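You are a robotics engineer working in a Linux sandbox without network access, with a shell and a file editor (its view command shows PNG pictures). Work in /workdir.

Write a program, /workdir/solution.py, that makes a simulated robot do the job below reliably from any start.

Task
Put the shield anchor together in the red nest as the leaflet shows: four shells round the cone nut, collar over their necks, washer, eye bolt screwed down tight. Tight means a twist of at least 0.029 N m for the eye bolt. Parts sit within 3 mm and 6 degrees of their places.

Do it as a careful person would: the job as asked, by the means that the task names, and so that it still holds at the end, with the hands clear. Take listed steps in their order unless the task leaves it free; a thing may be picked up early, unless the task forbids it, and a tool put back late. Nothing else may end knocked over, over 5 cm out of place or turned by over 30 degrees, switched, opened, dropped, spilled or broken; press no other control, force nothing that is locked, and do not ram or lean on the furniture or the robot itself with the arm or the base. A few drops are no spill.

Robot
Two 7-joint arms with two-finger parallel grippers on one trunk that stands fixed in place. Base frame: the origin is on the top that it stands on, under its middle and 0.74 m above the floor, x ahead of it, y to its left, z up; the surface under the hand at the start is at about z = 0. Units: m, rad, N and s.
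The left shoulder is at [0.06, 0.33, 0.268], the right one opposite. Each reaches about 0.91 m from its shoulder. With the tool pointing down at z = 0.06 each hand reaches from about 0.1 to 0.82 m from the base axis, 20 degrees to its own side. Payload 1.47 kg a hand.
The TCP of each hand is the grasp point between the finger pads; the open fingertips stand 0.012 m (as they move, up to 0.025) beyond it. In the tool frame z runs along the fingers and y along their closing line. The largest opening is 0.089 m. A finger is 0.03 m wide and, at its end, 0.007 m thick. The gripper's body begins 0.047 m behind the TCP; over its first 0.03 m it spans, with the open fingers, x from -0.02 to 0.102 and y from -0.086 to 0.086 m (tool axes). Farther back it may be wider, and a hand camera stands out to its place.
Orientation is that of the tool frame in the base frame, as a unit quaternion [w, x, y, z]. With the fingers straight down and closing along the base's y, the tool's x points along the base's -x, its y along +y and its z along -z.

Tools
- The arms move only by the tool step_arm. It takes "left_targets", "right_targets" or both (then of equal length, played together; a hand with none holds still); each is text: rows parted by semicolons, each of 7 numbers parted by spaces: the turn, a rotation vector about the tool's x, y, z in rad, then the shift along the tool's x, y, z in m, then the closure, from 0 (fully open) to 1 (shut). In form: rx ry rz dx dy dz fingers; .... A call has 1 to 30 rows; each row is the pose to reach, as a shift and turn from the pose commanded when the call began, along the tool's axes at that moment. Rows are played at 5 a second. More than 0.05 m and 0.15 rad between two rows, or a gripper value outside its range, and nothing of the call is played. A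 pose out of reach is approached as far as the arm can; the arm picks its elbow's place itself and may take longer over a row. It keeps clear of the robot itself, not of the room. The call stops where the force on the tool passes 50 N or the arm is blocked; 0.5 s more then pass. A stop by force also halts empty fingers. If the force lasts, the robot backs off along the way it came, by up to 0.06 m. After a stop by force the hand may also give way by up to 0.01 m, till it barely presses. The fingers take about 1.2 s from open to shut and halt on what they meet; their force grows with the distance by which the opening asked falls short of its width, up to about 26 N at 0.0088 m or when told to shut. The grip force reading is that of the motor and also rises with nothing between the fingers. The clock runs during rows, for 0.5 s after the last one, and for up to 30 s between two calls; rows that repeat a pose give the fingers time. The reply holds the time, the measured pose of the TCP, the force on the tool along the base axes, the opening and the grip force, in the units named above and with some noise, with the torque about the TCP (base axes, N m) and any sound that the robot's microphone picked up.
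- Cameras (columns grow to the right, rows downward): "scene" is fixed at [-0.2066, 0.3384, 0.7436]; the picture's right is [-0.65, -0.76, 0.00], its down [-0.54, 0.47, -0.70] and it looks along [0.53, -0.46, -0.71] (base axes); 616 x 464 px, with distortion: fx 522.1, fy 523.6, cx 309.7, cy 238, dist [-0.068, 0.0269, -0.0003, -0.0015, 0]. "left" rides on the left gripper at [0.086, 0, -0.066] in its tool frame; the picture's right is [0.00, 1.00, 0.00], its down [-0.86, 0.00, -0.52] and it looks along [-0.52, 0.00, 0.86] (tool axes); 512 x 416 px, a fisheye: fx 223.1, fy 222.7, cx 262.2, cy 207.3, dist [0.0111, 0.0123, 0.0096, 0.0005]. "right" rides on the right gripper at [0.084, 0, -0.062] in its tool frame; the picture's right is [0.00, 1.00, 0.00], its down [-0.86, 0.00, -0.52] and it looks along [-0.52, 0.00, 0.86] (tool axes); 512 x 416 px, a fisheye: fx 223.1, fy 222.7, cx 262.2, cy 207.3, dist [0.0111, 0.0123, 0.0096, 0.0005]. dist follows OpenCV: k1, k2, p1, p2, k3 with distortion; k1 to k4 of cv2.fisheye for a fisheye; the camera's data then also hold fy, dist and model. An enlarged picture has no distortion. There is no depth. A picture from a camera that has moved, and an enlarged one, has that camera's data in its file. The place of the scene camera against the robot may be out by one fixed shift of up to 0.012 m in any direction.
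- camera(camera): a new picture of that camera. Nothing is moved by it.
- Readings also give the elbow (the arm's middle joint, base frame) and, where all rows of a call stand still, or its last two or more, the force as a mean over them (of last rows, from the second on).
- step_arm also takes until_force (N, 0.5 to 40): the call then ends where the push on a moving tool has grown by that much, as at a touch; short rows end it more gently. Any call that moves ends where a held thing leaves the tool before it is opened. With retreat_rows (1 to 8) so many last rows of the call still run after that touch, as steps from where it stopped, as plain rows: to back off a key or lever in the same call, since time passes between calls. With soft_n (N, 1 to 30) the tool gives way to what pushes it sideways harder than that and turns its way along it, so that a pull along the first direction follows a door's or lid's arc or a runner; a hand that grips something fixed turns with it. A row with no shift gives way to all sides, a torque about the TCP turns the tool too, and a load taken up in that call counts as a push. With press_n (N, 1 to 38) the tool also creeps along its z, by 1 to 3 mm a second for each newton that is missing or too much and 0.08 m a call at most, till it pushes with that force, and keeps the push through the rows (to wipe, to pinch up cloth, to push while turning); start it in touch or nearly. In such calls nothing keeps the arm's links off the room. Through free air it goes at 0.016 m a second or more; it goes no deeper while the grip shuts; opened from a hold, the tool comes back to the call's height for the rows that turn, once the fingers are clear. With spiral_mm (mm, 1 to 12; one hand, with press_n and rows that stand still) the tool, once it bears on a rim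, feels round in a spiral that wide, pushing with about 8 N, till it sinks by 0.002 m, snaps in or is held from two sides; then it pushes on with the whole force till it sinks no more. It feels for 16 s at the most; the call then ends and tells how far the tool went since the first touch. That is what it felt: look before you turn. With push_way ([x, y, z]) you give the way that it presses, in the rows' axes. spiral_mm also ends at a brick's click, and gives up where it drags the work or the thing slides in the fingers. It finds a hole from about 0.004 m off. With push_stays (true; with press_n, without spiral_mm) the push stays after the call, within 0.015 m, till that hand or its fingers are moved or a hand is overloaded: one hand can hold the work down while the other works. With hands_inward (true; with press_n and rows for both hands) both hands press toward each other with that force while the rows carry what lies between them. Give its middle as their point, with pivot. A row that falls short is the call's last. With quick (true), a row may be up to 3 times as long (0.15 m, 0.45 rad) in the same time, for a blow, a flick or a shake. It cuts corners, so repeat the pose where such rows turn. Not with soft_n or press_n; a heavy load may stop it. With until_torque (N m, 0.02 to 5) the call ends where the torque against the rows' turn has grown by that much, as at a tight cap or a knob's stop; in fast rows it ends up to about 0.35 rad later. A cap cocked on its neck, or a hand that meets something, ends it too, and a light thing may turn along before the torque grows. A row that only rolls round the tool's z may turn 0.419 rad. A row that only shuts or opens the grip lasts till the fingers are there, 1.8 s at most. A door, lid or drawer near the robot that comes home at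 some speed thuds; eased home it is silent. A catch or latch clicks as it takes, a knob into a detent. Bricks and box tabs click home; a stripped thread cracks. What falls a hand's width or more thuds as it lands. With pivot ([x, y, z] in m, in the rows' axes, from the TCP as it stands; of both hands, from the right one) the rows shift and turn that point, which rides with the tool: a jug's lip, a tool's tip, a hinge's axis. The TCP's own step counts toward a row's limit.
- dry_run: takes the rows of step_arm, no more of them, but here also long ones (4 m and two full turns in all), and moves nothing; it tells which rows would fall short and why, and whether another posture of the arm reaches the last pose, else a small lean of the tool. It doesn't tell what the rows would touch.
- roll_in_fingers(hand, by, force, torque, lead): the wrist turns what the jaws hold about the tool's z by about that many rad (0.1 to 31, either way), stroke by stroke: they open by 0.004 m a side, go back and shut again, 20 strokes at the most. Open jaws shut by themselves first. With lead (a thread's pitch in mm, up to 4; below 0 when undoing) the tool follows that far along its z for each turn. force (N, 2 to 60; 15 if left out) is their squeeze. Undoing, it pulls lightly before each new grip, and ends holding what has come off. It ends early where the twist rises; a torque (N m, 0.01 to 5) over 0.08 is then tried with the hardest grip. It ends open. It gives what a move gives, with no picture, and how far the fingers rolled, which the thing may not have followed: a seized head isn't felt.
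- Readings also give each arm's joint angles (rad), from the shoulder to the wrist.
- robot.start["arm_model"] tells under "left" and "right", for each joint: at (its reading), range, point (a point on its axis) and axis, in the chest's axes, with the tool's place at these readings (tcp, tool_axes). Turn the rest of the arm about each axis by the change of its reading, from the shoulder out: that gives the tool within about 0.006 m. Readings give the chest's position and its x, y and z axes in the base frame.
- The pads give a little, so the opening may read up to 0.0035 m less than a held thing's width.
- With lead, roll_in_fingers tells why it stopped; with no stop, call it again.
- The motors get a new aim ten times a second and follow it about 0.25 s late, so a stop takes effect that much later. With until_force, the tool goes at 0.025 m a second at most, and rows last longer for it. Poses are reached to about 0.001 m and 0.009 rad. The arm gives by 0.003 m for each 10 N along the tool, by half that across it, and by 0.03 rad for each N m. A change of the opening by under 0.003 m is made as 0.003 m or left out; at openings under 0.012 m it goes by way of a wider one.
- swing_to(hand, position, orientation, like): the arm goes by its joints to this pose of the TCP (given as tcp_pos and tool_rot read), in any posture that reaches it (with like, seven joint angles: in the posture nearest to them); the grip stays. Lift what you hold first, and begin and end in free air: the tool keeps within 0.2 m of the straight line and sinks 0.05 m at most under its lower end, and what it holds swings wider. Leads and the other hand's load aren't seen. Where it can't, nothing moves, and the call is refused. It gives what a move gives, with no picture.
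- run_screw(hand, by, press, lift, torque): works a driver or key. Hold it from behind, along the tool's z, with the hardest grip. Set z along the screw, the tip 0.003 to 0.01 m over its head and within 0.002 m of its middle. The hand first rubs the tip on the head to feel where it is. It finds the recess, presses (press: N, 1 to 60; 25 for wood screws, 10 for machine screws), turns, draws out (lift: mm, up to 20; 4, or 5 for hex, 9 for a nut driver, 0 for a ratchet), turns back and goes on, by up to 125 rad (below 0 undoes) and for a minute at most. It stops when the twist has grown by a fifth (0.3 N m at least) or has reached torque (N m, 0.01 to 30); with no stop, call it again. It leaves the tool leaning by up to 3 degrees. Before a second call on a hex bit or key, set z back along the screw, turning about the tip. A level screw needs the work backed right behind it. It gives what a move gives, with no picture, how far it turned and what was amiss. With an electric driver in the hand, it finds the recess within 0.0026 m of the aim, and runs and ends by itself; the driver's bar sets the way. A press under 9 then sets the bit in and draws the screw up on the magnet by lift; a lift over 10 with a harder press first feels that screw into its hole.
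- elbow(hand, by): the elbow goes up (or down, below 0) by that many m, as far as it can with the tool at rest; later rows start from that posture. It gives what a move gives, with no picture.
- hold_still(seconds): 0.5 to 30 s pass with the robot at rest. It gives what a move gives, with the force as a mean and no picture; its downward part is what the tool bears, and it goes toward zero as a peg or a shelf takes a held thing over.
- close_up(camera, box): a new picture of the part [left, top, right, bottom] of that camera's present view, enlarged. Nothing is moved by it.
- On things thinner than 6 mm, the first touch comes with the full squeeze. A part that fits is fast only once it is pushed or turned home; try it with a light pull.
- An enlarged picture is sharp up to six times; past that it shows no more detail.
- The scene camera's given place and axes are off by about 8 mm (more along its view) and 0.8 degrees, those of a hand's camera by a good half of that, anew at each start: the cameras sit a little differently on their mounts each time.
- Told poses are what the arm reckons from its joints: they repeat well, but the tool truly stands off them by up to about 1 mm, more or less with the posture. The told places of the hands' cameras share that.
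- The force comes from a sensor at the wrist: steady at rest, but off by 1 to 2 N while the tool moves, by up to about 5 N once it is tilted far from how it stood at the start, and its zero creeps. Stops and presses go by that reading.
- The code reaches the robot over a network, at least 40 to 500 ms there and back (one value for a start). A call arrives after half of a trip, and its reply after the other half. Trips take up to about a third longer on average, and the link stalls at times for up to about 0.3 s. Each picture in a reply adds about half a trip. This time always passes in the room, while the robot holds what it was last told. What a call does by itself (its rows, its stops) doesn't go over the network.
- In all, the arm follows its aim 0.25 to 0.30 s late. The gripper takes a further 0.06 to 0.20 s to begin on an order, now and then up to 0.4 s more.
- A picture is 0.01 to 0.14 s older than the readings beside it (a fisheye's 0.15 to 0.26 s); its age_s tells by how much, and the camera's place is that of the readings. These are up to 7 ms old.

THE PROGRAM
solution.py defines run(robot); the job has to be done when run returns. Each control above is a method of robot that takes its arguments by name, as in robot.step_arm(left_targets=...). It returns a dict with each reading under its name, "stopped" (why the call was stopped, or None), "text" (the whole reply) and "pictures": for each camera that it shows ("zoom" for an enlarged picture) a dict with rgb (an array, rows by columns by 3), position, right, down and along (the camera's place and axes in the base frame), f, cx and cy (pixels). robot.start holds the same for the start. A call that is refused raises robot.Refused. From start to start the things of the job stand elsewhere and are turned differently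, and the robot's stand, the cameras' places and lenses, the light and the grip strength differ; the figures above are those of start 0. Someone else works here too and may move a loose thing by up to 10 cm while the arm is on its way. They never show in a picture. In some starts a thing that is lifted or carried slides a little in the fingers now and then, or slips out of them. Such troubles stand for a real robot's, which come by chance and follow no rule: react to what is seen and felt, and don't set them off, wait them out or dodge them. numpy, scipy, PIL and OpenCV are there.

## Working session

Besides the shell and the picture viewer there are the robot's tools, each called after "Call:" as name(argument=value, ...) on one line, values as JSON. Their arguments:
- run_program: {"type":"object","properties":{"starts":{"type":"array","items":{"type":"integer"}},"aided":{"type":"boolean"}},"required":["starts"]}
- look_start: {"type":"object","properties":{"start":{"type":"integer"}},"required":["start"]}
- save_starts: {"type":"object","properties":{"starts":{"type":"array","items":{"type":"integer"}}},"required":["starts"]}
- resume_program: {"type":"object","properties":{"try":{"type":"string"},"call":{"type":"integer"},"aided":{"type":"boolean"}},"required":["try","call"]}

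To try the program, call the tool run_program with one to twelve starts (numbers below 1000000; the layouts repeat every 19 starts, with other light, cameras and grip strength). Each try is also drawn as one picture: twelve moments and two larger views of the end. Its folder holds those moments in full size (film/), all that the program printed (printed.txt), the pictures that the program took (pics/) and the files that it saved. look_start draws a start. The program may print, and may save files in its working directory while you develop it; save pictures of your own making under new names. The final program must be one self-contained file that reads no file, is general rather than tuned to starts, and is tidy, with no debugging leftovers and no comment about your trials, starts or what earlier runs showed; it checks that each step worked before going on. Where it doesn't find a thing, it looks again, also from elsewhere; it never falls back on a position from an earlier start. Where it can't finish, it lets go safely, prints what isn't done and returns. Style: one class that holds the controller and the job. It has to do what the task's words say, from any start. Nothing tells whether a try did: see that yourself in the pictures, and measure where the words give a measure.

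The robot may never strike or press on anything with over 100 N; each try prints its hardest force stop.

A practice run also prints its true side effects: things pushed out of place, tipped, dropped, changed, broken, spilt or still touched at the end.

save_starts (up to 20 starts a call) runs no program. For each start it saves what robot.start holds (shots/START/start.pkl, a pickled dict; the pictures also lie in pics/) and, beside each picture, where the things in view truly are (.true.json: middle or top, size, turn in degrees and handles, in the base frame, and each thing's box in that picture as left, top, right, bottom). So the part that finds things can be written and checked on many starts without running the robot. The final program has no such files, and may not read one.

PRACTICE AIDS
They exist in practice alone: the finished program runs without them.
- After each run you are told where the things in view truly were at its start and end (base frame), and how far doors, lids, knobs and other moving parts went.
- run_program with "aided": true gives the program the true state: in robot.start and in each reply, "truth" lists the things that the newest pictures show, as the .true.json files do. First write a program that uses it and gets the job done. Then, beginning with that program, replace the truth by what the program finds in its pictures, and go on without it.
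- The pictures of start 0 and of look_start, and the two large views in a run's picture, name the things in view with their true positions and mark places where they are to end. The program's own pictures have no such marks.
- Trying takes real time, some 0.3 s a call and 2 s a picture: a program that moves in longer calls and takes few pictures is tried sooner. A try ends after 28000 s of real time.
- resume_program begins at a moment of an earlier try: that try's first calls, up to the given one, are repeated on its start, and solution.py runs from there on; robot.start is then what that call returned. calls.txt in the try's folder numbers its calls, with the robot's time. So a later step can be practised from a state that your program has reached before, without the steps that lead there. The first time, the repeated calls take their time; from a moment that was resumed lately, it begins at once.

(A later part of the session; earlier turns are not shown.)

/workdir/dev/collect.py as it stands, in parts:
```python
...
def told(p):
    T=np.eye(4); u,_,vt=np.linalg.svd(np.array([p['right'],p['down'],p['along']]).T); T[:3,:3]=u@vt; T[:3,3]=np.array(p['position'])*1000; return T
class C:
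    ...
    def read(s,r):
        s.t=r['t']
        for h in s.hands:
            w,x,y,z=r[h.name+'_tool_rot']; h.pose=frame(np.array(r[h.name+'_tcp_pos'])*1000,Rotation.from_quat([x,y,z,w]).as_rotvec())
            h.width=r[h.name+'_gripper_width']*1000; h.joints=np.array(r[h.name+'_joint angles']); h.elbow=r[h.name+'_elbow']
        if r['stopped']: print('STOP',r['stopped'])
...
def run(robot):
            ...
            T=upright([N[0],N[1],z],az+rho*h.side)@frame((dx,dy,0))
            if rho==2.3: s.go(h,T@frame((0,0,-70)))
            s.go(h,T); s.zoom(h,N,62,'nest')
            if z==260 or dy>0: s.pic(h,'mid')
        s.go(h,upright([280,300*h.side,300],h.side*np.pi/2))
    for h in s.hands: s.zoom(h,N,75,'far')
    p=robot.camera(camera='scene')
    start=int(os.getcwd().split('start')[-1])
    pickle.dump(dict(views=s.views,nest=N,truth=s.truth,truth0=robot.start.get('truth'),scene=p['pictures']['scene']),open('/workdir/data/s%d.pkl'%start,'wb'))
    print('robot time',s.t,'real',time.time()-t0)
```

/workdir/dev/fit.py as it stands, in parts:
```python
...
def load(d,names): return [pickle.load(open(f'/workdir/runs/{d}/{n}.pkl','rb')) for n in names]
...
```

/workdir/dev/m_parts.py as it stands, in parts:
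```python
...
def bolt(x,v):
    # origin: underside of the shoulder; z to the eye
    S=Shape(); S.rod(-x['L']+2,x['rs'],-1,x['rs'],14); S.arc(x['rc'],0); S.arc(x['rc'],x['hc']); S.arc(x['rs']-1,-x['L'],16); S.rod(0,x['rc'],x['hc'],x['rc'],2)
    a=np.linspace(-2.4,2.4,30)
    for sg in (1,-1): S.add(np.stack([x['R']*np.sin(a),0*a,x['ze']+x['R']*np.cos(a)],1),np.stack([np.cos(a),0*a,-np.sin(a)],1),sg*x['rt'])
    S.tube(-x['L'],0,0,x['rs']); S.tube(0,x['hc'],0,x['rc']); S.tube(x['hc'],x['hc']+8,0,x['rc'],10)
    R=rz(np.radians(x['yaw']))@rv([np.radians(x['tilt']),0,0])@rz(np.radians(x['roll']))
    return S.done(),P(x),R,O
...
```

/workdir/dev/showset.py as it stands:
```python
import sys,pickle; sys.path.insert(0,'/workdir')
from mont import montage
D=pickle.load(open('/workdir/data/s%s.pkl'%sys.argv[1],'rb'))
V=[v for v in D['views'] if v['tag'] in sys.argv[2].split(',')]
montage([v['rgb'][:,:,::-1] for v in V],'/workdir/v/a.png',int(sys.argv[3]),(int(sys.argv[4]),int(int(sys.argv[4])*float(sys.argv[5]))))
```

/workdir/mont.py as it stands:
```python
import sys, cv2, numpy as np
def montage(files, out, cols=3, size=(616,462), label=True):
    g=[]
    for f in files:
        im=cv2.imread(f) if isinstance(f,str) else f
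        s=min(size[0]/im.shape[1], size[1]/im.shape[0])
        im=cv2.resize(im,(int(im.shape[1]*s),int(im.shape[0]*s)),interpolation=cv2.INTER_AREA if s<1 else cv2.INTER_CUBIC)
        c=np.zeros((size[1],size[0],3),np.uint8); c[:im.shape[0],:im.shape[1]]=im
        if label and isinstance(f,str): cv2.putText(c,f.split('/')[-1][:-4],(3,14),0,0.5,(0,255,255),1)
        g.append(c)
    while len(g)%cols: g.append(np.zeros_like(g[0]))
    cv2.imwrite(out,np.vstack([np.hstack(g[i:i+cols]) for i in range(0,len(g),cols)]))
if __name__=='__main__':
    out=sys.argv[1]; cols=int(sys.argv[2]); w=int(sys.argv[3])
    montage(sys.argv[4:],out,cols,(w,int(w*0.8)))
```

Call:
run_program(starts=[9,10,11,12,13,14,15,16,17], aided=true)

```text
start 9: the program ran to its end; ended at 89 s after 71 calls; force stops 0; side effects: none; picture: runs/017_start9/film.png
truly, at the start (base frame, m): cone nut middle [0.43, 0.047, 0.018], turned 81.0 degrees; shield shell middle [0.3, 0.249, 0.06], turned 165.0 degrees; shield shell middle [0.284, 0.187, 0.06], turned 165.0 degrees; shield shell middle [0.366, 0.232, 0.06], turned 165.0 degrees; shield shell middle [0.349, 0.17, 0.06], turned 165.0 degrees; shield collar middle [0.368, -0.1, 0.006], turned 69.0 degrees; thick washer middle [0.151, -0.138, 0.025], turned -103.0 degrees; eye bolt middle [0.091, -0.151, 0.018], turned -21.0 degrees; shield anchor leaflet middle [0.588, -0.001, 0.133], turned -93.0 degrees; shell holder middle [0.325, 0.21, 0.019], turned -105.0 degrees; eye bolt holder middle [0.193, -0.113, 0.029], turned -103.0 degrees
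truly, at the end (base frame, m): cone nut middle [0.43, 0.047, 0.018], turned 81.0 degrees; shield shell middle [0.3, 0.249, 0.06], turned 165.0 degrees; shield shell middle [0.284, 0.187, 0.06], turned 165.0 degrees; shield shell middle [0.366, 0.232, 0.06], turned 165.0 degrees; shield shell middle [0.349, 0.17, 0.06], turned 165.0 degrees; shield collar middle [0.368, -0.1, 0.006], turned 69.0 degrees; thick washer middle [0.151, -0.138, 0.025], turned -103.0 degrees; eye bolt middle [0.091, -0.151, 0.018], turned -21.0 degrees; shell holder middle [0.325, 0.21, 0.019], turned -105.0 degrees; eye bolt holder middle [0.193, -0.113, 0.029], turned -103.0 degrees
nest [314.   0.  20.]
robot time 88.6 real 129.31154227256775

start 10: the program ran to its end; ended at 101 s after 71 calls; force stops 0; side effects: none; picture: runs/017_start10/film.png
truly, at the start (base frame, m): cone nut middle [0.443, -0.194, 0.018], turned -83.0 degrees; shield shell middle [0.212, 0.191, 0.06], turned 162.0 degrees; shield shell middle [0.192, 0.13, 0.06], turned 162.0 degrees; shield shell middle [0.277, 0.17, 0.06], turned 162.0 degrees; shield shell middle [0.257, 0.109, 0.06], turned 162.0 degrees; shield collar middle [0.393, 0.006, 0.006], turned 164.0 degrees; thick washer middle [0.199, -0.157, 0.025], turned -80.0 degrees; eye bolt middle [0.114, -0.065, 0.018], turned -8.0 degrees; shield anchor leaflet middle [0.581, -0.128, 0.133], turned -91.0 degrees; eye bolt holder middle [0.229, -0.117, 0.029], turned -80.0 degrees; shell holder middle [0.234, 0.15, 0.019], turned -108.0 degrees
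truly, at the end (base frame, m): cone nut middle [0.443, -0.194, 0.018], turned -83.0 degrees; shield shell middle [0.212, 0.191, 0.06], turned 162.0 degrees; shield shell middle [0.192, 0.13, 0.06], turned 162.0 degrees; shield shell middle [0.277, 0.17, 0.06], turned 162.0 degrees; shield shell middle [0.257, 0.109, 0.06], turned 162.0 degrees; shield collar middle [0.393, 0.006, 0.006], turned 164.0 degrees; thick washer middle [0.199, -0.157, 0.025], turned -80.0 degrees; eye bolt middle [0.114, -0.065, 0.018], turned -8.0 degrees; shell holder middle [0.234, 0.15, 0.019], turned -108.0 degrees; eye bolt holder middle [0.229, -0.117, 0.029], turned -80.0 degrees; shield anchor leaflet middle [0.581, -0.128, 0.133], turned -91.0 degrees
nest [314.  -2.  20.]
robot time 99.8 real 136.70769691467285

start 11: the program ran to its end; ended at 90 s after 71 calls; force stops 0; side effects: none; picture: runs/017_start11/film.png
truly, at the start (base frame, m): cone nut middle [0.302, -0.295, 0.018], turned -146.0 degrees; shield shell middle [0.304, 0.282, 0.06], turned 160.0 degrees; shield shell middle [0.282, 0.222, 0.06], turned 160.0 degrees; shield shell middle [0.367, 0.259, 0.06], turned 160.0 degrees; shield shell middle [0.346, 0.198, 0.06], turned 160.0 degrees; shield collar middle [0.216, 0.03, 0.006], turned -116.0 degrees; thick washer middle [0.172, -0.161, 0.025], turned -60.0 degrees; eye bolt middle [0.39, 0.108, 0.018], turned 146.0 degrees; shield anchor leaflet middle [0.606, -0.054, 0.133], turned -90.0 degrees; shell holder middle [0.324, 0.24, 0.019], turned -110.0 degrees; eye bolt holder middle [0.186, -0.114, 0.029], turned -60.0 degrees
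truly, at the end (base frame, m): cone nut middle [0.302, -0.295, 0.018], turned -146.0 degrees; shield shell middle [0.304, 0.282, 0.06], turned 160.0 degrees; shield shell middle [0.282, 0.222, 0.06], turned 160.0 degrees; shield shell middle [0.367, 0.259, 0.06], turned 160.0 degrees; shield shell middle [0.346, 0.198, 0.06], turned 160.0 degrees; shield collar middle [0.216, 0.03, 0.006], turned -116.0 degrees; thick washer middle [0.172, -0.161, 0.025], turned -60.0 degrees; eye bolt middle [0.39, 0.108, 0.018], turned 146.0 degrees; shell holder middle [0.324, 0.24, 0.019], turned -110.0 degrees; eye bolt holder middle [0.186, -0.114, 0.029], turned -60.0 degrees
nest [312.  -4.  20.]
robot time 89.1 real 126.62359428405762

start 12: the program ran to its end; ended at 96 s after 71 calls; force stops 0; side effects: none; picture: runs/017_start12/film.png
truly, at the start (base frame, m): cone nut middle [0.348, 0.066, 0.018], turned -33.0 degrees; shield shell middle [0.174, 0.182, 0.06], turned -151.0 degrees; shield shell middle [0.204, 0.125, 0.06], turned -151.0 degrees; shield shell middle [0.233, 0.214, 0.06], turned -151.0 degrees; shield shell middle [0.264, 0.158, 0.06], turned -151.0 degrees; shield collar middle [0.072, -0.069, 0.006], turned 122.0 degrees; thick washer middle [0.304, -0.206, 0.025], turned -90.0 degrees; eye bolt middle [0.237, -0.026, 0.018], turned 58.0 degrees; shield anchor leaflet middle [0.533, -0.008, 0.133], turned -90.0 degrees; eye bolt holder middle [0.341, -0.172, 0.029], turned -90.0 degrees; shell holder middle [0.219, 0.17, 0.019], turned -61.0 degrees
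truly, at the end (base frame, m): cone nut middle [0.348, 0.066, 0.018], turned -33.0 degrees; shield shell middle [0.174, 0.182, 0.06], turned -151.0 degrees; shield shell middle [0.204, 0.125, 0.06], turned -151.0 degrees; shield shell middle [0.233, 0.214, 0.06], turned -151.0 degrees; shield shell middle [0.264, 0.158, 0.06], turned -151.0 degrees; shield collar middle [0.072, -0.069, 0.006], turned 122.0 degrees; thick washer middle [0.304, -0.206, 0.025], turned -90.0 degrees; eye bolt middle [0.237, -0.026, 0.018], turned 58.0 degrees; eye bolt holder middle [0.341, -0.172, 0.029], turned -90.0 degrees; shell holder middle [0.219, 0.17, 0.019], turned -61.0 degrees; shield anchor leaflet middle [0.533, -0.008, 0.133], turned -90.0 degrees
nest [264.  46.  20.]
robot time 95.2 real 140.09335446357727

start 13: the program ran to its end; ended at 91 s after 71 calls; force stops 0; side effects: none; picture: runs/017_start13/film.png
truly, at the start (base frame, m): cone nut middle [0.342, 0.027, 0.018], turned 34.0 degrees; shield shell middle [0.142, 0.173, 0.06], turned -172.0 degrees; shield shell middle [0.151, 0.109, 0.06], turned -172.0 degrees; shield shell middle [0.21, 0.182, 0.06], turned -172.0 degrees; shield shell middle [0.219, 0.119, 0.06], turned -172.0 degrees; shield collar middle [0.194, 0.01, 0.01], turned 8.0 degrees; thick washer middle [0.197, -0.303, 0.025], turned -100.0 degrees; eye bolt middle [0.346, -0.329, 0.017], turned 25.0 degrees; shield anchor leaflet middle [0.514, -0.155, 0.133], turned -90.0 degrees; eye bolt holder middle [0.238, -0.275, 0.029], turned -100.0 degrees; shell holder middle [0.18, 0.146, 0.019], turned -82.0 degrees
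truly, at the end (base frame, m): cone nut middle [0.342, 0.027, 0.018], turned 34.0 degrees; shield shell middle [0.142, 0.173, 0.06], turned -172.0 degrees; shield shell middle [0.151, 0.109, 0.06], turned -172.0 degrees; shield shell middle [0.21, 0.182, 0.06], turned -172.0 degrees; shield shell middle [0.219, 0.119, 0.06], turned -172.0 degrees; shield collar middle [0.194, 0.01, 0.01], turned 8.0 degrees; thick washer middle [0.197, -0.303, 0.025], turned -100.0 degrees; eye bolt middle [0.346, -0.329, 0.017], turned 25.0 degrees; eye bolt holder middle [0.238, -0.275, 0.029], turned -100.0 degrees; shell holder middle [0.18, 0.146, 0.019], turned -82.0 degrees; shield anchor leaflet middle [0.514, -0.155, 0.133], turned -90.0 degrees
nest [216. -52.  20.]
robot time 90.6 real 132.74309015274048

start 14: the program ran to its end; ended at 89 s after 71 calls; force stops 0; side effects: none; picture: runs/017_start14/film.png
truly, at the start (base frame, m): cone nut middle [0.389, 0.004, 0.018], turned 145.0 degrees; shield shell middle [0.275, 0.293, 0.06], turned 171.0 degrees; shield shell middle [0.265, 0.23, 0.06], turned 171.0 degrees; shield shell middle [0.342, 0.283, 0.06], turned 171.0 degrees; shield shell middle [0.333, 0.219, 0.06], turned 171.0 degrees; shield collar middle [0.325, 0.019, 0.006], turned 68.0 degrees; thick washer middle [0.27, -0.143, 0.025], turned -108.0 degrees; eye bolt middle [0.164, 0.122, 0.018], turned -21.0 degrees; shield anchor leaflet middle [0.537, -0.015, 0.133], turned -88.0 degrees; shell holder middle [0.304, 0.256, 0.019], turned -99.0 degrees; eye bolt holder middle [0.315, -0.122, 0.029], turned -108.0 degrees
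truly, at the end (base frame, m): cone nut middle [0.389, 0.004, 0.018], turned 145.0 degrees; shield shell middle [0.275, 0.293, 0.06], turned 171.0 degrees; shield shell middle [0.265, 0.23, 0.06], turned 171.0 degrees; shield shell middle [0.342, 0.283, 0.06], turned 171.0 degrees; shield shell middle [0.333, 0.219, 0.06], turned 171.0 degrees; shield collar middle [0.325, 0.019, 0.006], turned 68.0 degrees; thick washer middle [0.27, -0.143, 0.025], turned -108.0 degrees; eye bolt middle [0.164, 0.122, 0.018], turned -21.0 degrees; shell holder middle [0.304, 0.256, 0.019], turned -99.0 degrees; eye bolt holder middle [0.315, -0.122, 0.029], turned -108.0 degrees; shield anchor leaflet middle [0.537, -0.015, 0.133], turned -88.0 degrees
nest [266.  94.  20.]
robot time 88.5 real 127.04553747177124

start 15: the program ran to its end; ended at 130 s after 71 calls; force stops 0; side effects: none; picture: runs/017_start15/film.png
truly, at the start (base frame, m): cone nut middle [0.33, 0.136, 0.011], turned -16.0 degrees; shield shell middle [0.187, 0.232, 0.06], turned -173.0 degrees; shield shell middle [0.194, 0.169, 0.06], turned -173.0 degrees; shield shell middle [0.254, 0.24, 0.06], turned -173.0 degrees; shield shell middle [0.262, 0.177, 0.06], turned -173.0 degrees; shield collar middle [0.345, -0.145, 0.006], turned 72.0 degrees; thick washer middle [0.178, -0.156, 0.025], turned -108.0 degrees; eye bolt middle [0.156, -0.056, 0.017], turned 31.0 degrees; shield anchor leaflet middle [0.575, -0.152, 0.133], turned -88.0 degrees; shell holder middle [0.224, 0.204, 0.019], turned -83.0 degrees; eye bolt holder middle [0.223, -0.134, 0.029], turned -108.0 degrees
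truly, at the end (base frame, m): cone nut middle [0.33, 0.136, 0.011], turned -16.0 degrees; shield shell middle [0.187, 0.232, 0.06], turned -173.0 degrees; shield shell middle [0.194, 0.169, 0.06], turned -173.0 degrees; shield shell middle [0.254, 0.24, 0.06], turned -173.0 degrees; shield shell middle [0.262, 0.177, 0.06], turned -173.0 degrees; shield collar middle [0.345, -0.145, 0.006], turned 72.0 degrees; thick washer middle [0.178, -0.156, 0.025], turned -108.0 degrees; eye bolt middle [0.156, -0.056, 0.017], turned 31.0 degrees; shell holder middle [0.224, 0.204, 0.019], turned -83.0 degrees; eye bolt holder middle [0.223, -0.134, 0.029], turned -108.0 degrees; shield anchor leaflet middle [0.575, -0.152, 0.133], turned -88.0 degrees
nest [318.   0.  20.]
robot time 127.4 real 182.52422881126404

start 16: the program ran to its end; ended at 118 s after 71 calls; force stops 0; side effects: none; picture: runs/017_start16/film.png
truly, at the start (base frame, m): cone nut middle [0.34, -0.053, 0.018], turned 89.0 degrees; shield shell middle [0.284, 0.294, 0.06], turned 175.0 degrees; shield shell middle [0.278, 0.23, 0.06], turned 175.0 degrees; shield shell middle [0.352, 0.287, 0.06], turned 175.0 degrees; shield shell middle [0.346, 0.223, 0.06], turned 175.0 degrees; shield collar middle [0.126, 0.176, 0.006], turned 63.0 degrees; thick washer middle [0.267, -0.194, 0.025], turned -107.0 degrees; eye bolt middle [0.212, -0.084, 0.018], turned -87.0 degrees; shield anchor leaflet middle [0.511, -0.022, 0.133], turned -92.0 degrees; eye bolt holder middle [0.311, -0.171, 0.029], turned -107.0 degrees; shell holder middle [0.315, 0.259, 0.019], turned -95.0 degrees
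truly, at the end (base frame, m): cone nut middle [0.34, -0.053, 0.018], turned 89.0 degrees; shield shell middle [0.284, 0.294, 0.06], turned 175.0 degrees; shield shell middle [0.278, 0.23, 0.06], turned 175.0 degrees; shield shell middle [0.352, 0.287, 0.06], turned 175.0 degrees; shield shell middle [0.346, 0.223, 0.06], turned 175.0 degrees; shield collar middle [0.126, 0.176, 0.006], turned 63.0 degrees; thick washer middle [0.267, -0.194, 0.025], turned -107.0 degrees; eye bolt middle [0.212, -0.084, 0.018], turned -87.0 degrees; shell holder middle [0.315, 0.259, 0.019], turned -95.0 degrees; eye bolt holder middle [0.311, -0.171, 0.029], turned -107.0 degrees; shield anchor leaflet middle [0.511, -0.022, 0.133], turned -92.0 degrees
nest [214.  90.  20.]
robot time 115.6 real 162.71650171279907

start 17: the program ran to its end; ended at 97 s after 72 calls; force stops 0; side effects: none; picture: runs/017_start17/film.png
truly, at the start (base frame, m): cone nut middle [0.161, 0.097, 0.018], turned 160.0 degrees; shield shell middle [0.294, 0.364, 0.06], turned -166.0 degrees; shield shell middle [0.31, 0.302, 0.06], turned -166.0 degrees; shield shell middle [0.36, 0.38, 0.06], turned -166.0 degrees; shield shell middle [0.376, 0.318, 0.06], turned -166.0 degrees; shield collar middle [0.083, 0.016, 0.006], turned 13.0 degrees; thick washer middle [0.245, -0.053, 0.025], turned -81.0 degrees; eye bolt middle [0.351, -0.104, 0.018], turned 101.0 degrees; shield anchor leaflet middle [0.553, -0.009, 0.133], turned -87.0 degrees; eye bolt holder middle [0.275, -0.014, 0.029], turned -81.0 degrees; shell holder middle [0.335, 0.341, 0.019], turned -76.0 degrees
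truly, at the end (base frame, m): cone nut middle [0.161, 0.097, 0.018], turned 160.0 degrees; shield shell middle [0.294, 0.364, 0.06], turned -166.0 degrees; shield shell middle [0.31, 0.302, 0.06], turned -166.0 degrees; shield shell middle [0.36, 0.38, 0.06], turned -166.0 degrees; shield shell middle [0.376, 0.318, 0.06], turned -166.0 degrees; shield collar middle [0.083, 0.016, 0.006], turned 13.0 degrees; thick washer middle [0.245, -0.053, 0.025], turned -81.0 degrees; eye bolt middle [0.351, -0.104, 0.018], turned 101.0 degrees; shell holder middle [0.335, 0.341, 0.019], turned -76.0 degrees; eye bolt holder middle [0.275, -0.014, 0.029], turned -81.0 degrees; folded red t-shirt middle [0.209, -0.642, 0.029], turned -89.0 degrees
nest [262. 148.  20.]
robot time 96.8 real 140.63150906562805
```

```bash
cd /workdir; python3 dev/showset.py 13 fing,nest 7 290 1
```

```text
(no output)
```

View /workdir/v/a.png

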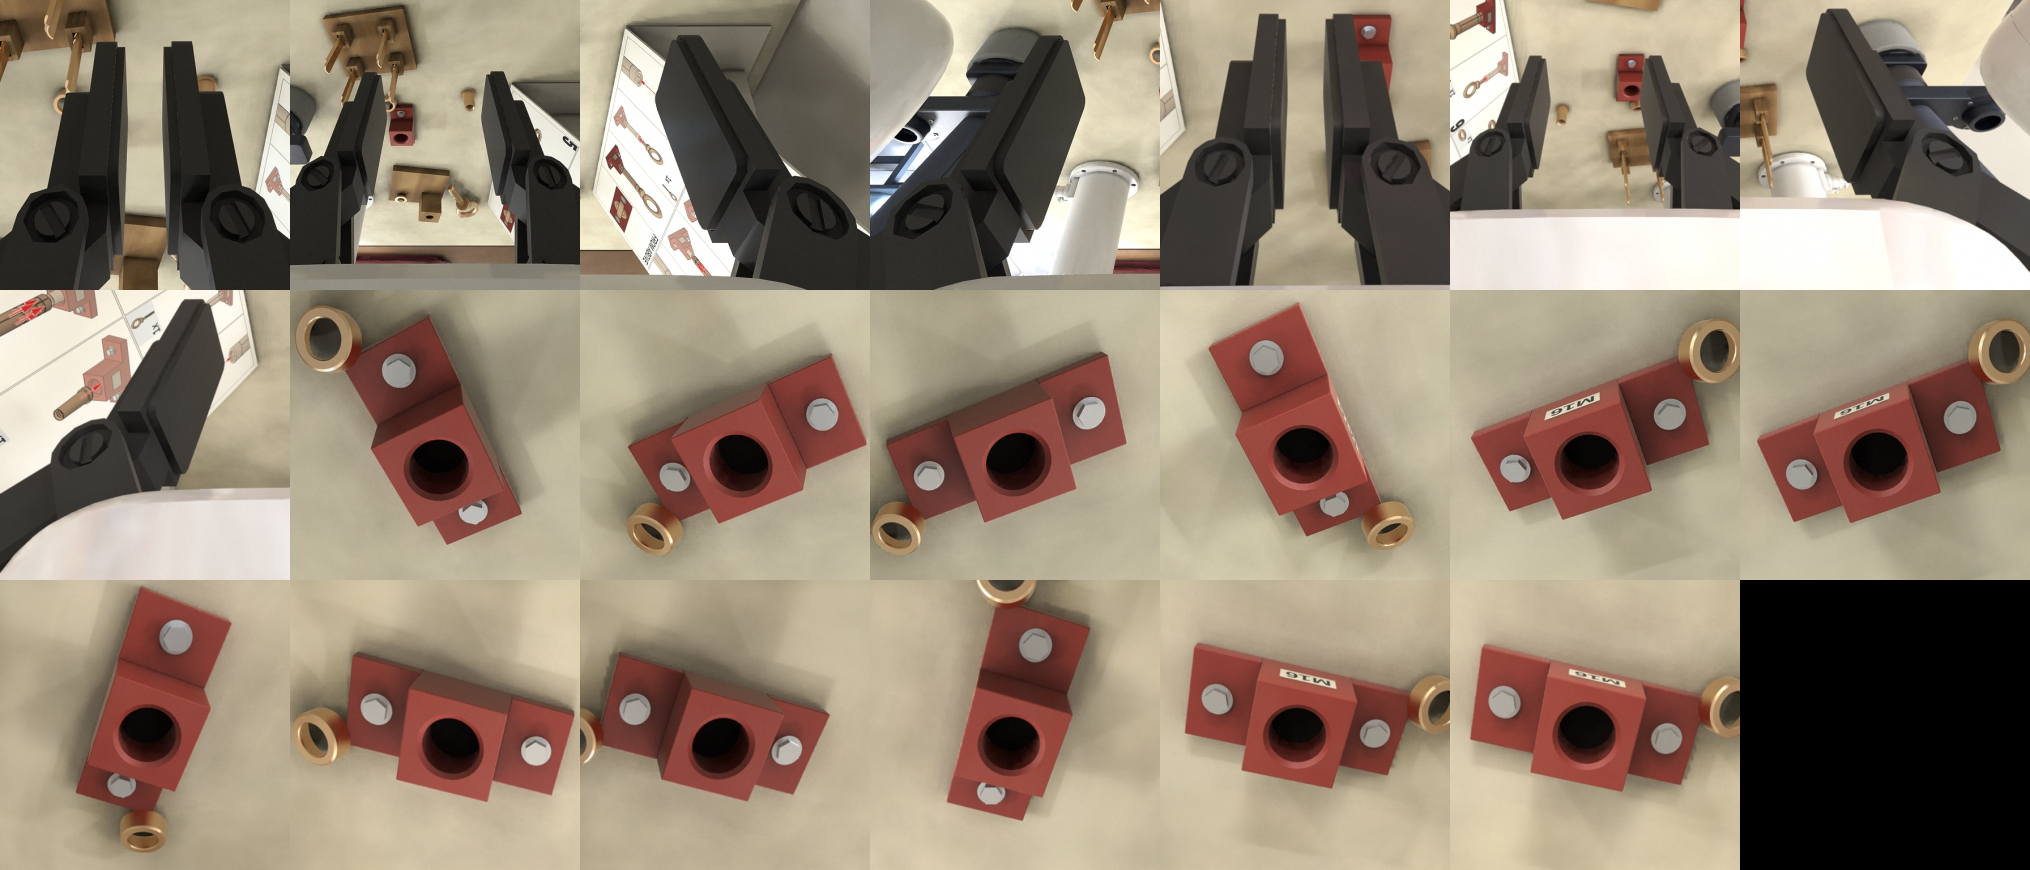

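```bash
mkdir -p /workdir/src; cd /workdir/src; cat > p1_geometry.py <<'E'
"""Puts a shield anchor together: cone nut, four shells, collar, washer and eye bolt.

Lengths are in mm and angles in rad; a pose is a 4 x 4 matrix in the base frame. Every
thing has a small model, whose edges are fitted to the pictures of the hand cameras and
whose solid keeps the hands clear of it.
"""
from types import SimpleNamespace as Record

import cv2
import numpy as np
from scipy.spatial.transform import Rotation

PI = np.pi
norm = np.linalg.norm
inverse = np.linalg.inv


# ------------------------------------------------------------------------------- poses

def frame(origin=(0, 0, 0), turn=(0, 0, 0)):
    """The pose, or stack of poses, with this origin and rotation vector."""
    origin, turn = np.broadcast_arrays(np.asarray(origin, float), np.asarray(turn, float))
    pose = np.zeros(origin.shape[:-1] + (4, 4))
    rotation = Rotation.from_rotvec(turn.reshape(-1, 3).copy()).as_matrix()
    pose[..., :3, :3] = rotation.reshape(origin.shape + (3,))
    pose[..., :3, 3] = origin
    pose[..., 3, 3] = 1
    return pose


def carry(pose, points):
    """Points given in a pose's own axes, in the axes that the pose is given in."""
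    origin = pose[..., None, :3, 3] if pose.ndim > 2 else pose[:3, 3]
    return np.asarray(points, float) @ np.swapaxes(pose[..., :3, :3], -1, -2) + origin


def turn_of(pose):
    return Rotation.from_matrix(pose[..., :3, :3]).as_rotvec()


def heading_of(vector):
    return np.arctan2(vector[1], vector[0])


def wrap(angle, period=2 * PI):
    return (angle + period / 2) % period - period / 2


def unit(vectors):
    return vectors / np.maximum(norm(vectors, axis=-1, keepdims=True), 1e-9)


def raised(pose, height):
    return frame((0, 0, height)) @ pose


def downward(origin, heading):
    """A tool pose with the fingers down and the camera towards the heading."""
    return frame(origin, (0, 0, heading)) @ frame(turn=(PI, 0, 0))


def grid(*axes):
    return np.stack(np.meshgrid(*axes, indexing='ij'), -1).reshape(-1, len(axes))


# ------------------------------------------------------------------------------ shapes
# A shape has edges and a distance function. An edge point is a row of place, direction
# and radius; with a radius it stands for the outline of a rod round that place.

def line(start, end, step, radii=(0, 0)):
    start, end = np.array([*start, radii[0]], float), np.array([*end, radii[1]], float)
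    count = max(1, round(norm((end - start)[:3]) / step))
    points = start + (end - start) * ((np.arange(count) + 0.5) / count)[:, None]
    return np.c_[points[:, :3], np.tile(unit((end - start)[:3]), (count, 1)), points[:, 3]]


def arc(radius, height, step, half=PI, thickness=0):
    count = max(6, round(2 * half * radius / step))
    angle = half * (2 * (np.arange(count) + 0.5) / count - 1)
    x, y, zero = np.cos(angle), np.sin(angle), np.zeros(count)
    return np.c_[radius * x, radius * y, zero + height, -y, x, zero, zero + thickness]


def block(low, high, step=5.0):
    low, high = np.array(low, float), np.array(high, float)
    corners = grid(*zip(low, high))
    edges = [line(a, b, step) for a in corners for b in corners
             if np.sum(a != b) == 1 and np.all(a <= b)]

    def distance(points):
        out = np.maximum(low - points, points - high)
        return norm(np.maximum(out, 0), axis=-1) + np.minimum(out.max(-1), 0)
    return Record(edges=np.vstack(edges), distance=distance)


def lathe(profile, step=2.5, gap=None):
    """A closed (radius, height) outline turned round z; with a gap, a quarter of that."""
    profile = np.array(profile, float)
    sides = list(zip(profile, np.roll(profile, -1, 0)))

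    def half(radius):
        return PI if gap is None else PI / 4 - np.arcsin(gap / radius)

    def corner(radius, height, sign):
        return radius * np.cos(half(radius)), sign * radius * np.sin(half(radius)), height

    edges = [arc(radius, height, step, half(radius)) for radius, height in profile if radius]
    for (r0, z0), (r1, z1) in sides:
        for sign in (1, -1):
            if gap is not None:
                edges.append(line(corner(r0, z0, sign), corner(r1, z1, sign), step))
            elif z1 - z0 > 3 * abs(r1 - r0) and r0:
                edges.append(line((0, 0, z0), (0, 0, z1), step, (sign * r0, sign * r1)))

    def distance(points):
        x, y, z = np.moveaxis(points, -1, 0)
        r, nearest, inside = np.hypot(x, y), np.inf, False
        for (r0, z0), (r1, z1) in sides:
            if r0 or r1:
                dr, dz, pr, pz = r1 - r0, z1 - z0, r - r0, z - z0
                part = np.clip((pr * dr + pz * dz) / (dr * dr + dz * dz), 0, 1)
                nearest = np.minimum(nearest, (pr - part * dr) ** 2 + (pz - part * dz) ** 2)
                inside = inside ^ (((z0 > z) != (z1 > z)) & ((pr * dz - pz * dr) * dz < 0))
        result = np.where(inside, -1, 1) * np.sqrt(nearest)
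        return result if gap is None else np.maximum(result, (abs(y) - x) / 2 ** 0.5 + gap)
    return Record(edges=np.vstack(edges), distance=distance)


def post(radius, low, high, step=2.5):
    return lathe([(0, low), (radius, low), (radius, high), (0, high)], step)


def ring(radius, thickness, step=4.0):
    def distance(points):
        x, y, z = np.moveaxis(points, -1, 0)
        return np.hypot(np.hypot(x, y) - radius, z) - thickness
    edges = [arc(radius, 0, step, thickness=sign * thickness) for sign in (1, -1)]
    return Record(edges=np.vstack(edges), distance=distance)


def moved(shape, origin=(0, 0, 0), turn=(0, 0, 0)):
    pose = frame(origin, turn)
    back, edges = inverse(pose), shape.edges
    return Record(edges=np.c_[carry(pose, edges[:, :3]), edges[:, 3:6] @ pose[:3, :3].T, edges[:, 6]],
                  distance=lambda points: shape.distance(carry(back, points)))


def joined(*shapes):
    return Record(edges=np.vstack([shape.edges for shape in shapes]),
                  distance=lambda points: np.min([shape.distance(points) for shape in shapes], 0))


def drilled(shape, hole):
    return Record(edges=np.vstack([shape.edges, hole.edges[shape.distance(hole.edges[:, :3]) < 0.1]]),
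                  distance=lambda points: np.maximum(shape.distance(points), -hole.distance(points)))


def distance_to(things, points):
    """How far each point lies from the nearest of the things."""
    nearest = np.full(np.shape(points)[:-1], np.inf)
    for thing in things:
        nearest = np.minimum(nearest, thing.shape.distance(carry(inverse(thing.pose), points)))
    return nearest


E
cat > p3_vision.py <<'E'
# ---------------------------------------------------------------------------- pictures

def camera_pose(picture):
    left, _, right = np.linalg.svd(np.array([picture[key] for key in ('right', 'down', 'along')]).T)
    pose = frame(1000 * np.array(picture['position']))
    pose[:3, :3] = left @ right
    return pose


def project(lens, camera, points):
    """The pixels at which a camera in this pose shows the points."""
    x, y, z = np.moveaxis(carry(inverse(camera), points), -1, 0)
    side = np.maximum(np.hypot(x, y), 1e-9)
    angle = np.minimum(np.arctan2(side, z), 1.5)
    if lens.get('model') == 'fisheye':
        scale = angle * np.polyval([*lens['dist'][::-1], 1], angle ** 2) / side
    else:
        scale = np.tan(angle) / side
    return np.stack([lens['cx'] + lens['f'] * x * scale,
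                     lens['cy'] + lens.get('fy', lens['f']) * y * scale], -1)


def features(rgb):
    """Brightness, redness and yellowness, as logarithms so that the exposure drops out."""
    red, green, blue = np.moveaxis(np.log(cv2.GaussianBlur(rgb.astype(np.float32), (0, 0), 0.8) + 20), -1, 0)
    return np.dstack([(red + green + blue) / 3, 2 * (red - green), 2 * (green - blue)])


def inside(view, pixels, margin=4):
    size = np.array(view.image.shape[1::-1])
    return np.all((pixels > margin) & (pixels < size - 1 - margin), -1)


def outline(edges, eye):
    """The edge points as they show from the eye, which is given in the shape's own axes."""
    place, along, radius = edges[:, :3], edges[:, 3:6], edges[:, 6:]
    towards = eye[..., None, :] - place
    towards -= along * np.sum(towards * along, -1, keepdims=True)
    lean = np.clip(radius / norm(towards, axis=-1, keepdims=True), -1, 1)
    towards = unit(towards)
    return place + radius * (lean * towards + np.sqrt(1 - lean ** 2) * np.cross(along, towards))


def hidden(things, eye, points):
    """Which of the points the things hide from the eye."""
    steps = np.cumsum(np.minimum(0.4 * 1.2 ** np.arange(48), 6))
    reach = np.minimum(steps, norm(eye - points, axis=1)[:, None] - 30)
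    samples = points[:, None] + unit(eye - points)[:, None] * reach[..., None]
    return distance_to(things, samples).min(1) < -0.15


def visible_edges(thing, view, others=()):
    eye = view.camera[:3, 3]
    points = carry(thing.pose, outline(thing.shape.edges, carry(inverse(thing.pose), eye)))
    shown = inside(view, project(view.lens, view.camera, points))
    shown[shown] = ~hidden([thing, *others], eye, points[shown])
    return thing.shape.edges[shown]


def edge_pixels(view, edges, pose):
    """Place, pixel and normal in the picture of each edge point, for a pose or a stack of them."""
    eye = (inverse(pose) @ view.camera)[..., :3, 3]
    local = outline(edges, eye)
    points = carry(pose, local)
    pixels = project(view.lens, view.camera, points)
    along = unit(project(view.lens, view.camera, carry(pose, local + 0.1 * edges[:, 3:6])) - pixels)
    return points, pixels, along[..., ::-1] * (1, -1)


def nearest_edge(image, pixels, normals, reach):
    """Offset along each normal, in pixels, and weight of the likeliest edge within the reach."""
    offsets = np.arange(-reach - 1, reach + 1.01, 0.5)
    across = pixels[:, None] + normals[:, None] * offsets[:, None]
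    along = normals[:, None, ::-1] * (1, -1)
    profile = np.mean([cv2.remap(image, (across + step * along).astype(np.float32), None, cv2.INTER_LINEAR,
                                 borderMode=cv2.BORDER_REPLICATE) for step in (-2, 0, 2)], 0)
    slope = norm(profile[:, 2:] - profile[:, :-2], axis=2)
    before, middle, after, offsets = slope[:, :-2], slope[:, 1:-1], slope[:, 2:], offsets[2:-2]
    merit = ((middle >= before) & (middle >= after)) * np.sqrt(middle) * np.exp(-0.7 * (offsets / reach) ** 2)
    best = np.arange(len(pixels)), merit.argmax(1)
    bend = np.minimum(before[best] - 2 * middle[best] + after[best], -1e-6)
    offset = offsets[best[1]] + np.clip(0.25 * (before[best] - after[best]) / bend, -0.5, 0.5)
    return offset, np.clip((middle[best] - 0.015) / 0.06, 0, 1) * (merit[best] > 0)


def fit(things, views, reaches, others=(), drift=0.01):
    """Moves the things so that their edges fall on those in the views.

    A thing gives way by about its slack, three lengths and three angles in the frame that
    it names as its axes, and each view by about the drift. The reaches say, round by round,
    how far in mm to look for an edge. Each thing is told its match: the share of its
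    visible edges that were found.
    """
    count = 6 * len(things)
    stiffness = np.r_[np.concatenate([thing.slack for thing in things]), np.full(3 * len(views), drift)] ** -2.0
    total = np.zeros(len(stiffness))
    pivots = [thing.axes.copy() for thing in things]
    starts = [thing.pose.copy() for thing in things]
    views = [Record(**{**vars(view), 'camera': view.camera.copy()}) for view in views]
    for thing in things:
        thing.match = thing.seen = 0
    for reach in reaches:
        rows = []
        for j, view in enumerate(views):
            for i, thing in enumerate(things):
                edges = visible_edges(thing, view, [*things[:i], *things[i + 1:], *others, *view.hands])
                if not len(edges):
                    continue
                points, pixels, normals = edge_pixels(view, edges, thing.pose)
                moves = project(view.lens, view.camera, points + 0.01 * np.eye(3)[:, None]) - pixels
                pull = np.sum(moves * normals, -1).T / 0.01
                scale = np.median(norm(pull, axis=1))
                span = np.clip(round(reach * scale), 2, 40)
                offset, weight = nearest_edge(view.image, pixels, normals, span)
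                axes, centre = pivots[i][:3, :3], carry(pivots[i], total[6 * i:6 * i + 3])
                slopes = np.zeros((len(points), len(total)))
                slopes[:, 6 * i:6 * i + 6] = np.c_[pull @ axes, np.cross(points - centre, pull) @ axes]
                slopes[:, count + 3 * j:count + 3 * j + 3] = -pull
                one = np.ones(len(points))
                rows.append((slopes, offset, weight, one * max(0.7, span / 5), one * max(1.0, 0.3 * scale), one * i))
        if not rows:
            return
        slopes, offset, weight, width, tolerance, owner = (np.concatenate(column) for column in zip(*rows))
        step = np.zeros(len(total))
        for _ in range(10):
            trust = weight / (1 + ((offset - slopes @ step) / width) ** 2) / (2 * width) ** 2
            step = np.linalg.solve(slopes.T @ (slopes * trust[:, None]) + np.diag(stiffness),
                                   slopes.T @ (trust * offset) - stiffness * total)
        total += step
        for j, view in enumerate(views):
            view.camera[:3, 3] += step[count + 3 * j:count + 3 * j + 3]
        found = (abs(offset - slopes @ step) < tolerance) & (weight > 0.15)
        for i, thing in enumerate(things):
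            change = frame(total[6 * i:6 * i + 3], total[6 * i + 3:6 * i + 6])
            thing.pose = pivots[i] @ change @ inverse(pivots[i]) @ starts[i]
            thing.seen = np.sum(owner == i)
            thing.match = found[owner == i].sum() / max(thing.seen, 1)
    return views


E
cat > ../dev/lib.py <<'E'
import sys,pickle,glob,time
sys.path.insert(0,'/workdir')
from mont import montage
for f in sorted(glob.glob('/workdir/src/p[1-3]*.py')): exec(compile(open(f).read(),f,'exec'))
np.set_printoptions(precision=2,suppress=True,linewidth=220)
def data(s): return pickle.load(open('/workdir/data/s%d.pkl'%s,'rb'))
def mkview(v,fix=None):
    cam=v['told']@(np.eye(4) if fix is None else fix[v['hand']])
    return Record(rgb=v['rgb'],image=features(v['rgb']),lens={k:v[k] for k in ('f','fy','cx','cy','dist','model') if k in v},camera=cam,hands=[],tool=v['told']@inverse(v['mount']),width=v['width'],hand=v['hand'],tag=v['tag'])
def draw(view,things,others=(),gamma=0.8,scale=1):
    im=np.ascontiguousarray((255*(view.rgb[:,:,::-1]/255.)**gamma).astype(np.uint8))
    if scale!=1: im=cv2.resize(im,None,fx=scale,fy=scale,interpolation=cv2.INTER_CUBIC)
    for i,t in enumerate(things):
        e=visible_edges(t,view,[*[o for o in things if o is not t],*others,*view.hands])
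        if not len(e): continue
        for u in (edge_pixels(view,e,t.pose)[1]+.5)*scale-.5: cv2.circle(im,(int(u[0]*16),int(u[1]*16)),14,[(0,255,0),(255,255,0),(255,0,255)][i%3],-1,cv2.LINE_AA,4)
    return im
def nfit(f,x0,prior={},reaches=(1,.6,.4,.3,.3),fixed=()):
    """generic numeric fit; f(x)->list of (view,thing,others)"""
    x=dict(x0); keys=[k for k in x if k not in fixed]; z0=np.array([x0[k] for k in keys],float); pw=np.array([prior.get(k,1e3)**-2. for k in keys])
    for reach in reaches:
        obs=[]
        for v,t,o in f(x):
            eye=v.camera[:3,3]; P=carry(t.pose,outline(t.shape.edges,carry(inverse(t.pose),eye))); ok=inside(v,project(v.lens,v.camera,P)); ok[ok]=~hidden([t,*o],eye,P[ok])
            P,uv,n=edge_pixels(v,t.shape.edges[ok],t.pose)
            span=np.clip(round(reach*v.lens['f']/norm(P.mean(0)-eye)),2,40); d,w=nearest_edge(v.image,uv,n,span); obs.append((ok,uv+d[:,None]*n,n,w,np.full(len(w),max(.7,span/5))))
        def res(z):
            xx=dict(x); xx.update(zip(keys,z)); out=[]
            for (v,t,o),(ok,q,n,w,_) in zip(f(xx),obs):
                assert len(ok)==len(t.shape.edges)
                out.append(np.sum((project(v.lens,v.camera,carry(t.pose,outline(t.shape.edges[ok],carry(inverse(t.pose),v.camera[:3,3]))))-q)*n,1))
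            return np.concatenate(out)
        z=np.array([x[k] for k in keys],float); w=np.concatenate([o[3] for o in obs]); wd=np.concatenate([o[4] for o in obs])
        r0=res(z); J=np.stack([(res(z+1e-5*e)-r0)/1e-5 for e in np.eye(len(z))],1); dz=0*z
        for it in range(12):
            r=r0+J@dz; ww=w/(1+(r/wd)**2); A=J.T@(J*ww[:,None])+np.diag(pw); dz=np.linalg.solve(A,-J.T@(ww*r0)-pw*(z-z0))
        x.update(zip(keys,z+dz))
    return x,dict(zip(keys,np.sqrt(np.diag(inverse(A))))),np.mean((abs(r)<1)&(w>.15))
def deg(T): return np.r_[T[:3,3],np.degrees(turn_of(T))]
E
cat > ../dev/cal_nest.py <<'E'
from lib import *
NEST=joined(drilled(block((-22,-22,8.5),(22,22,37),4),lathe([(0,12.5),(13.15,12.5),(13.15,35),(15.45,37),(15.45,40),(0,40)],3)),block((-22,-54,0),(22,54,8.5),5))
out={}
for s in range(19):
    D=data(s); out[s]={}
    for h in ('left','right'):
        V=[v for v in D['views'] if v['tag']=='nest' and v['hand']==h]; W=[mkview(v) for v in V]
        def f(x):
            fix=frame([x['c0'],x['c1'],x['c2']],np.radians([x['c3'],x['c4'],x['c5']])); o=[]
            for i,(v,w) in enumerate(zip(V,W)):
                w=Record(**vars(w)); w.camera=frame([x[f'x{i}'],x[f'y{i}'],x[f'z{i}']])@v['told']@fix
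                o.append((w,Record(shape=NEST,pose=frame([x['x'],x['y'],x['z']],[0,0,np.radians(x['yaw'])])),[]))
            return o
        best=None
        x=dict(x=D['nest'][0],y=D['nest'][1],z=0,yaw=0,**{f'c{i}':0 for i in range(6)}); pr={'z':.3,**{f'c{i}':(2,.3)[i//3] for i in range(6)}}
        for i in range(6):
            for c in 'xyz': x[f'{c}{i}']=0; pr[f'{c}{i}']=.15
        x,sd,q=nfit(f,x,pr,(12,10,8,6,4,3,2,2,1,1,.5,.5,.5))
        out[s][h]=frame([x['c0'],x['c1'],x['c2']],np.radians([x['c3'],x['c4'],x['c5']])); out[s][h+'nest']=np.array([x[k] for k in ('x','y','z','yaw')])
        print(s,h[0],'q%.2f'%q,out[s][h+'nest'],deg(out[s][h]),'drift %.2f'%np.std([x[f'{c}{i}'] for c in 'xyz' for i in range(6)]),flush=True)
pickle.dump(out,open('/workdir/data/cal_nest.pkl','wb'))
E
cd ../dev; time OMP_NUM_THREADS=1 python3 cal_nest.py
```

```text
0 l q0.83 [264.56  -5.72  -0.11  -0.09] [-4.68  0.62 -4.79  0.05 -0.01  0.23] drift 0.13
0 r q0.82 [265.01  -5.3   -0.37   0.21] [ -2.48   3.04 -17.34  -0.28   0.11   0.34] drift 0.08
1 l q0.89 [315.24  -5.54  -0.26   0.04] [ -3.43   2.45 -11.74   0.01  -0.12   0.1 ] drift 0.14
1 r q0.89 [315.24  -4.68   0.     0.24] [-0.31 -0.4  -0.   -0.41 -0.37  0.25] drift 0.17
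2 l q0.88 [315.62  45.54   0.04   0.01] [ 0.16  0.82  2.61 -0.48  0.11  0.32] drift 0.12
2 r q0.63 [314.85  45.69   0.01   0.01] [-4.55 -2.65  0.47  0.21  0.21  0.03] drift 0.29
3 l q0.85 [314.37  44.57   0.01  -0.07] [ 5.95  2.95  2.51  0.21  0.33 -0.01] drift 0.12
3 r q0.87 [315.01  44.29   0.09  -0.  ] [-1.98  1.55  5.38 -0.39  0.4  -0.22] drift 0.09
4 l q0.89 [314.62  -4.11   0.09   0.05] [-1.05  1.05  5.71 -0.25  0.33 -0.16] drift 0.17
4 r q0.82 [314.27  -5.05  -0.17  -0.15] [-2.38  1.89 -8.02  0.28  0.16  0.12] drift 0.14
5 l q0.87 [314.29  -5.     0.17   0.07] [-2.63 -3.14  6.63 -0.27 -0.09  0.12] drift 0.13
5 r q0.83 [315.75  -4.83   0.01  -0.02] [-3.06  5.18  3.75  0.1   0.05  0.16] drift 0.10
6 l q0.89 [315.58  94.56  -0.07   0.17] [ 0.78  1.8  -2.4  -0.62 -0.2  -0.34] drift 0.16
6 r q0.82 [316.13  96.82  -0.02   0.24] [ 1.71 -2.71 -2.68 -0.2  -0.3   0.31] drift 0.19
7 l q0.82 [315.65  95.22   0.09  -0.22] [-2.57 -0.96  4.49 -0.53 -0.32  0.42] drift 0.13
7 r q0.74 [314.61  95.75  -0.    -0.94] [ 0.98  1.88  0.57  0.67 -0.4   0.67] drift 0.17
8 l q0.79 [315.13  96.07   0.03  -0.02] [ 3.51  2.14  2.29 -0.51  0.06 -0.14] drift 0.18
8 r q0.85 [314.69  94.05  -0.31  -0.35] [  1.63   8.32 -11.6    0.11  -0.17   0.05] drift 0.14
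9 l q0.87 [316.16  -4.87   0.06   0.15] [ 0.5  -0.22  3.08  0.    0.23  0.14] drift 0.12
9 r q0.89 [315.19  -4.36   0.13   0.04] [-1.15  0.21  6.46 -0.11 -0.49  0.02] drift 0.19
10 l q0.88 [314.37  -4.62  -0.14   0.12] [ 2.13  4.84 -3.89  0.82 -0.23 -0.17] drift 0.12
10 r q0.81 [314.33  -5.45   0.1   -0.12] [-0.5   1.38  5.29 -0.2   0.11  0.36] drift 0.11
11 l q0.85 [314.58  -4.23   0.05  -0.11] [ 1.21 -2.9   1.62  0.22  0.43  0.17] drift 0.18
11 r q0.88 [314.04  -5.14  -0.05  -0.12] [ 2.42 -0.38 -3.29 -0.21 -0.01 -0.01] drift 0.10
12 l q0.79 [264.85  45.04   0.03   0.18] [-1.43 -4.15 -0.94 -0.26  0.2   0.1 ] drift 0.15
12 r q0.86 [265.79  45.72  -0.03  -0.27] [ 2.86 -3.   -3.49  0.01 -0.15  0.35] drift 0.15
13 l q0.85 [215.45 -55.37  -0.04   0.14] [ 0.51 -2.37 -4.04 -0.18 -0.19  0.34] drift 0.16
13 r q0.81 [215.62 -55.4   -0.26  -0.15] [ -0.56   3.49 -11.41  -0.46   0.31   0.15] drift 0.13
14 l q0.84 [265.42  95.91  -0.03   0.09] [-0.7  -0.26 -1.72 -0.38 -0.28  0.1 ] drift 0.07
14 r q0.83 [264.87  95.89  -0.11  -0.02] [ 2.04  1.93 -4.55 -0.17 -0.16 -0.15] drift 0.11
15 l q0.84 [315.88  -5.7    0.01   0.11] [-3.97 -0.21  0.44  0.16  0.06  0.09] drift 0.11
15 r q0.87 [315.96  -4.84   0.03   0.06] [ 2.33 -5.18 -2.08  0.19 -0.09 -0.54] drift 0.09
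16 l q0.84 [215.83  94.51   0.03  -0.13] [-2.14 -0.89  1.15  0.4  -0.08  0.48] drift 0.12
16 r q0.79 [214.5   94.83  -0.24  -0.03] [  0.93   3.07 -10.92   0.01  -0.06   0.22] drift 0.16
17 l q0.78 [264.94 145.91  -0.06  -0.04] [ 2.4   1.48 -1.89 -0.11  0.38  0.07] drift 0.09
17 r q0.81 [264.51 145.34  -0.03   0.18] [-0.15 -5.23 -5.24  0.04 -0.02 -0.22] drift 0.12
18 l q0.81 [164.58  -6.02   0.1   -0.03] [-1.92 -4.39  2.13 -0.35 -0.02 -0.14] drift 0.11
18 r q0.84 [165.65  -5.84  -0.13  -0.01] [-0.38 -1.34 -6.88 -0.06 -0.28 -0.28] drift 0.16
real	0m56.297s
user	0m55.344s
sys	0m0.497s
```

```bash
cd /workdir/dev; cat > m_finger2.py <<'E'
from lib import *
C=pickle.load(open('/workdir/data/cal_nest.pkl','rb'))
def tipz(w,x): return x['t0']+np.sqrt(x['L']**2-((w-x['w0'])/2)**2)-x['L']
def fingers(w,x):
    F=joined(block((-x['a'],x['p'],-x['len']),(x['a'],x['q'],0),4.1),block((-x['pa'],x['g'],-x['plen']),(x['pa'],x['p'],-x['pi']),4.1),block((-x['ra'],x['q'],-x['len']),(x['ra'],x['r'],-x['ri']),4.1))
    F=moved(F,(0,w/2,tipz(w,x))); return joined(F,moved(F,turn=(0,0,PI)))
x=dict(a=15,p=1.8,q=6.8,len=48,pa=14,g=0,plen=47,pi=1,ra=8,r=11,ri=15,t0=25.5,L=55,w0=17)
if __name__=='__main__':
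    ims=[]
    for s,h in((9,'left'),(11,'right')):
        for v in data(s)['views']:
            if v['tag']=='fing' and v['hand']==h:
                w=mkview(v,C[s]); ims.append(draw(w,[Record(shape=fingers(w.width,x),pose=w.tool)],gamma=.5)); print(w.width)
    montage(ims,'/workdir/v/a.png',4,(512,512))
E
python3 m_finger2.py
```

```text
9.9
44.900000000000006
88.4
88.4
10.4
45.199999999999996
88.8
88.8
```

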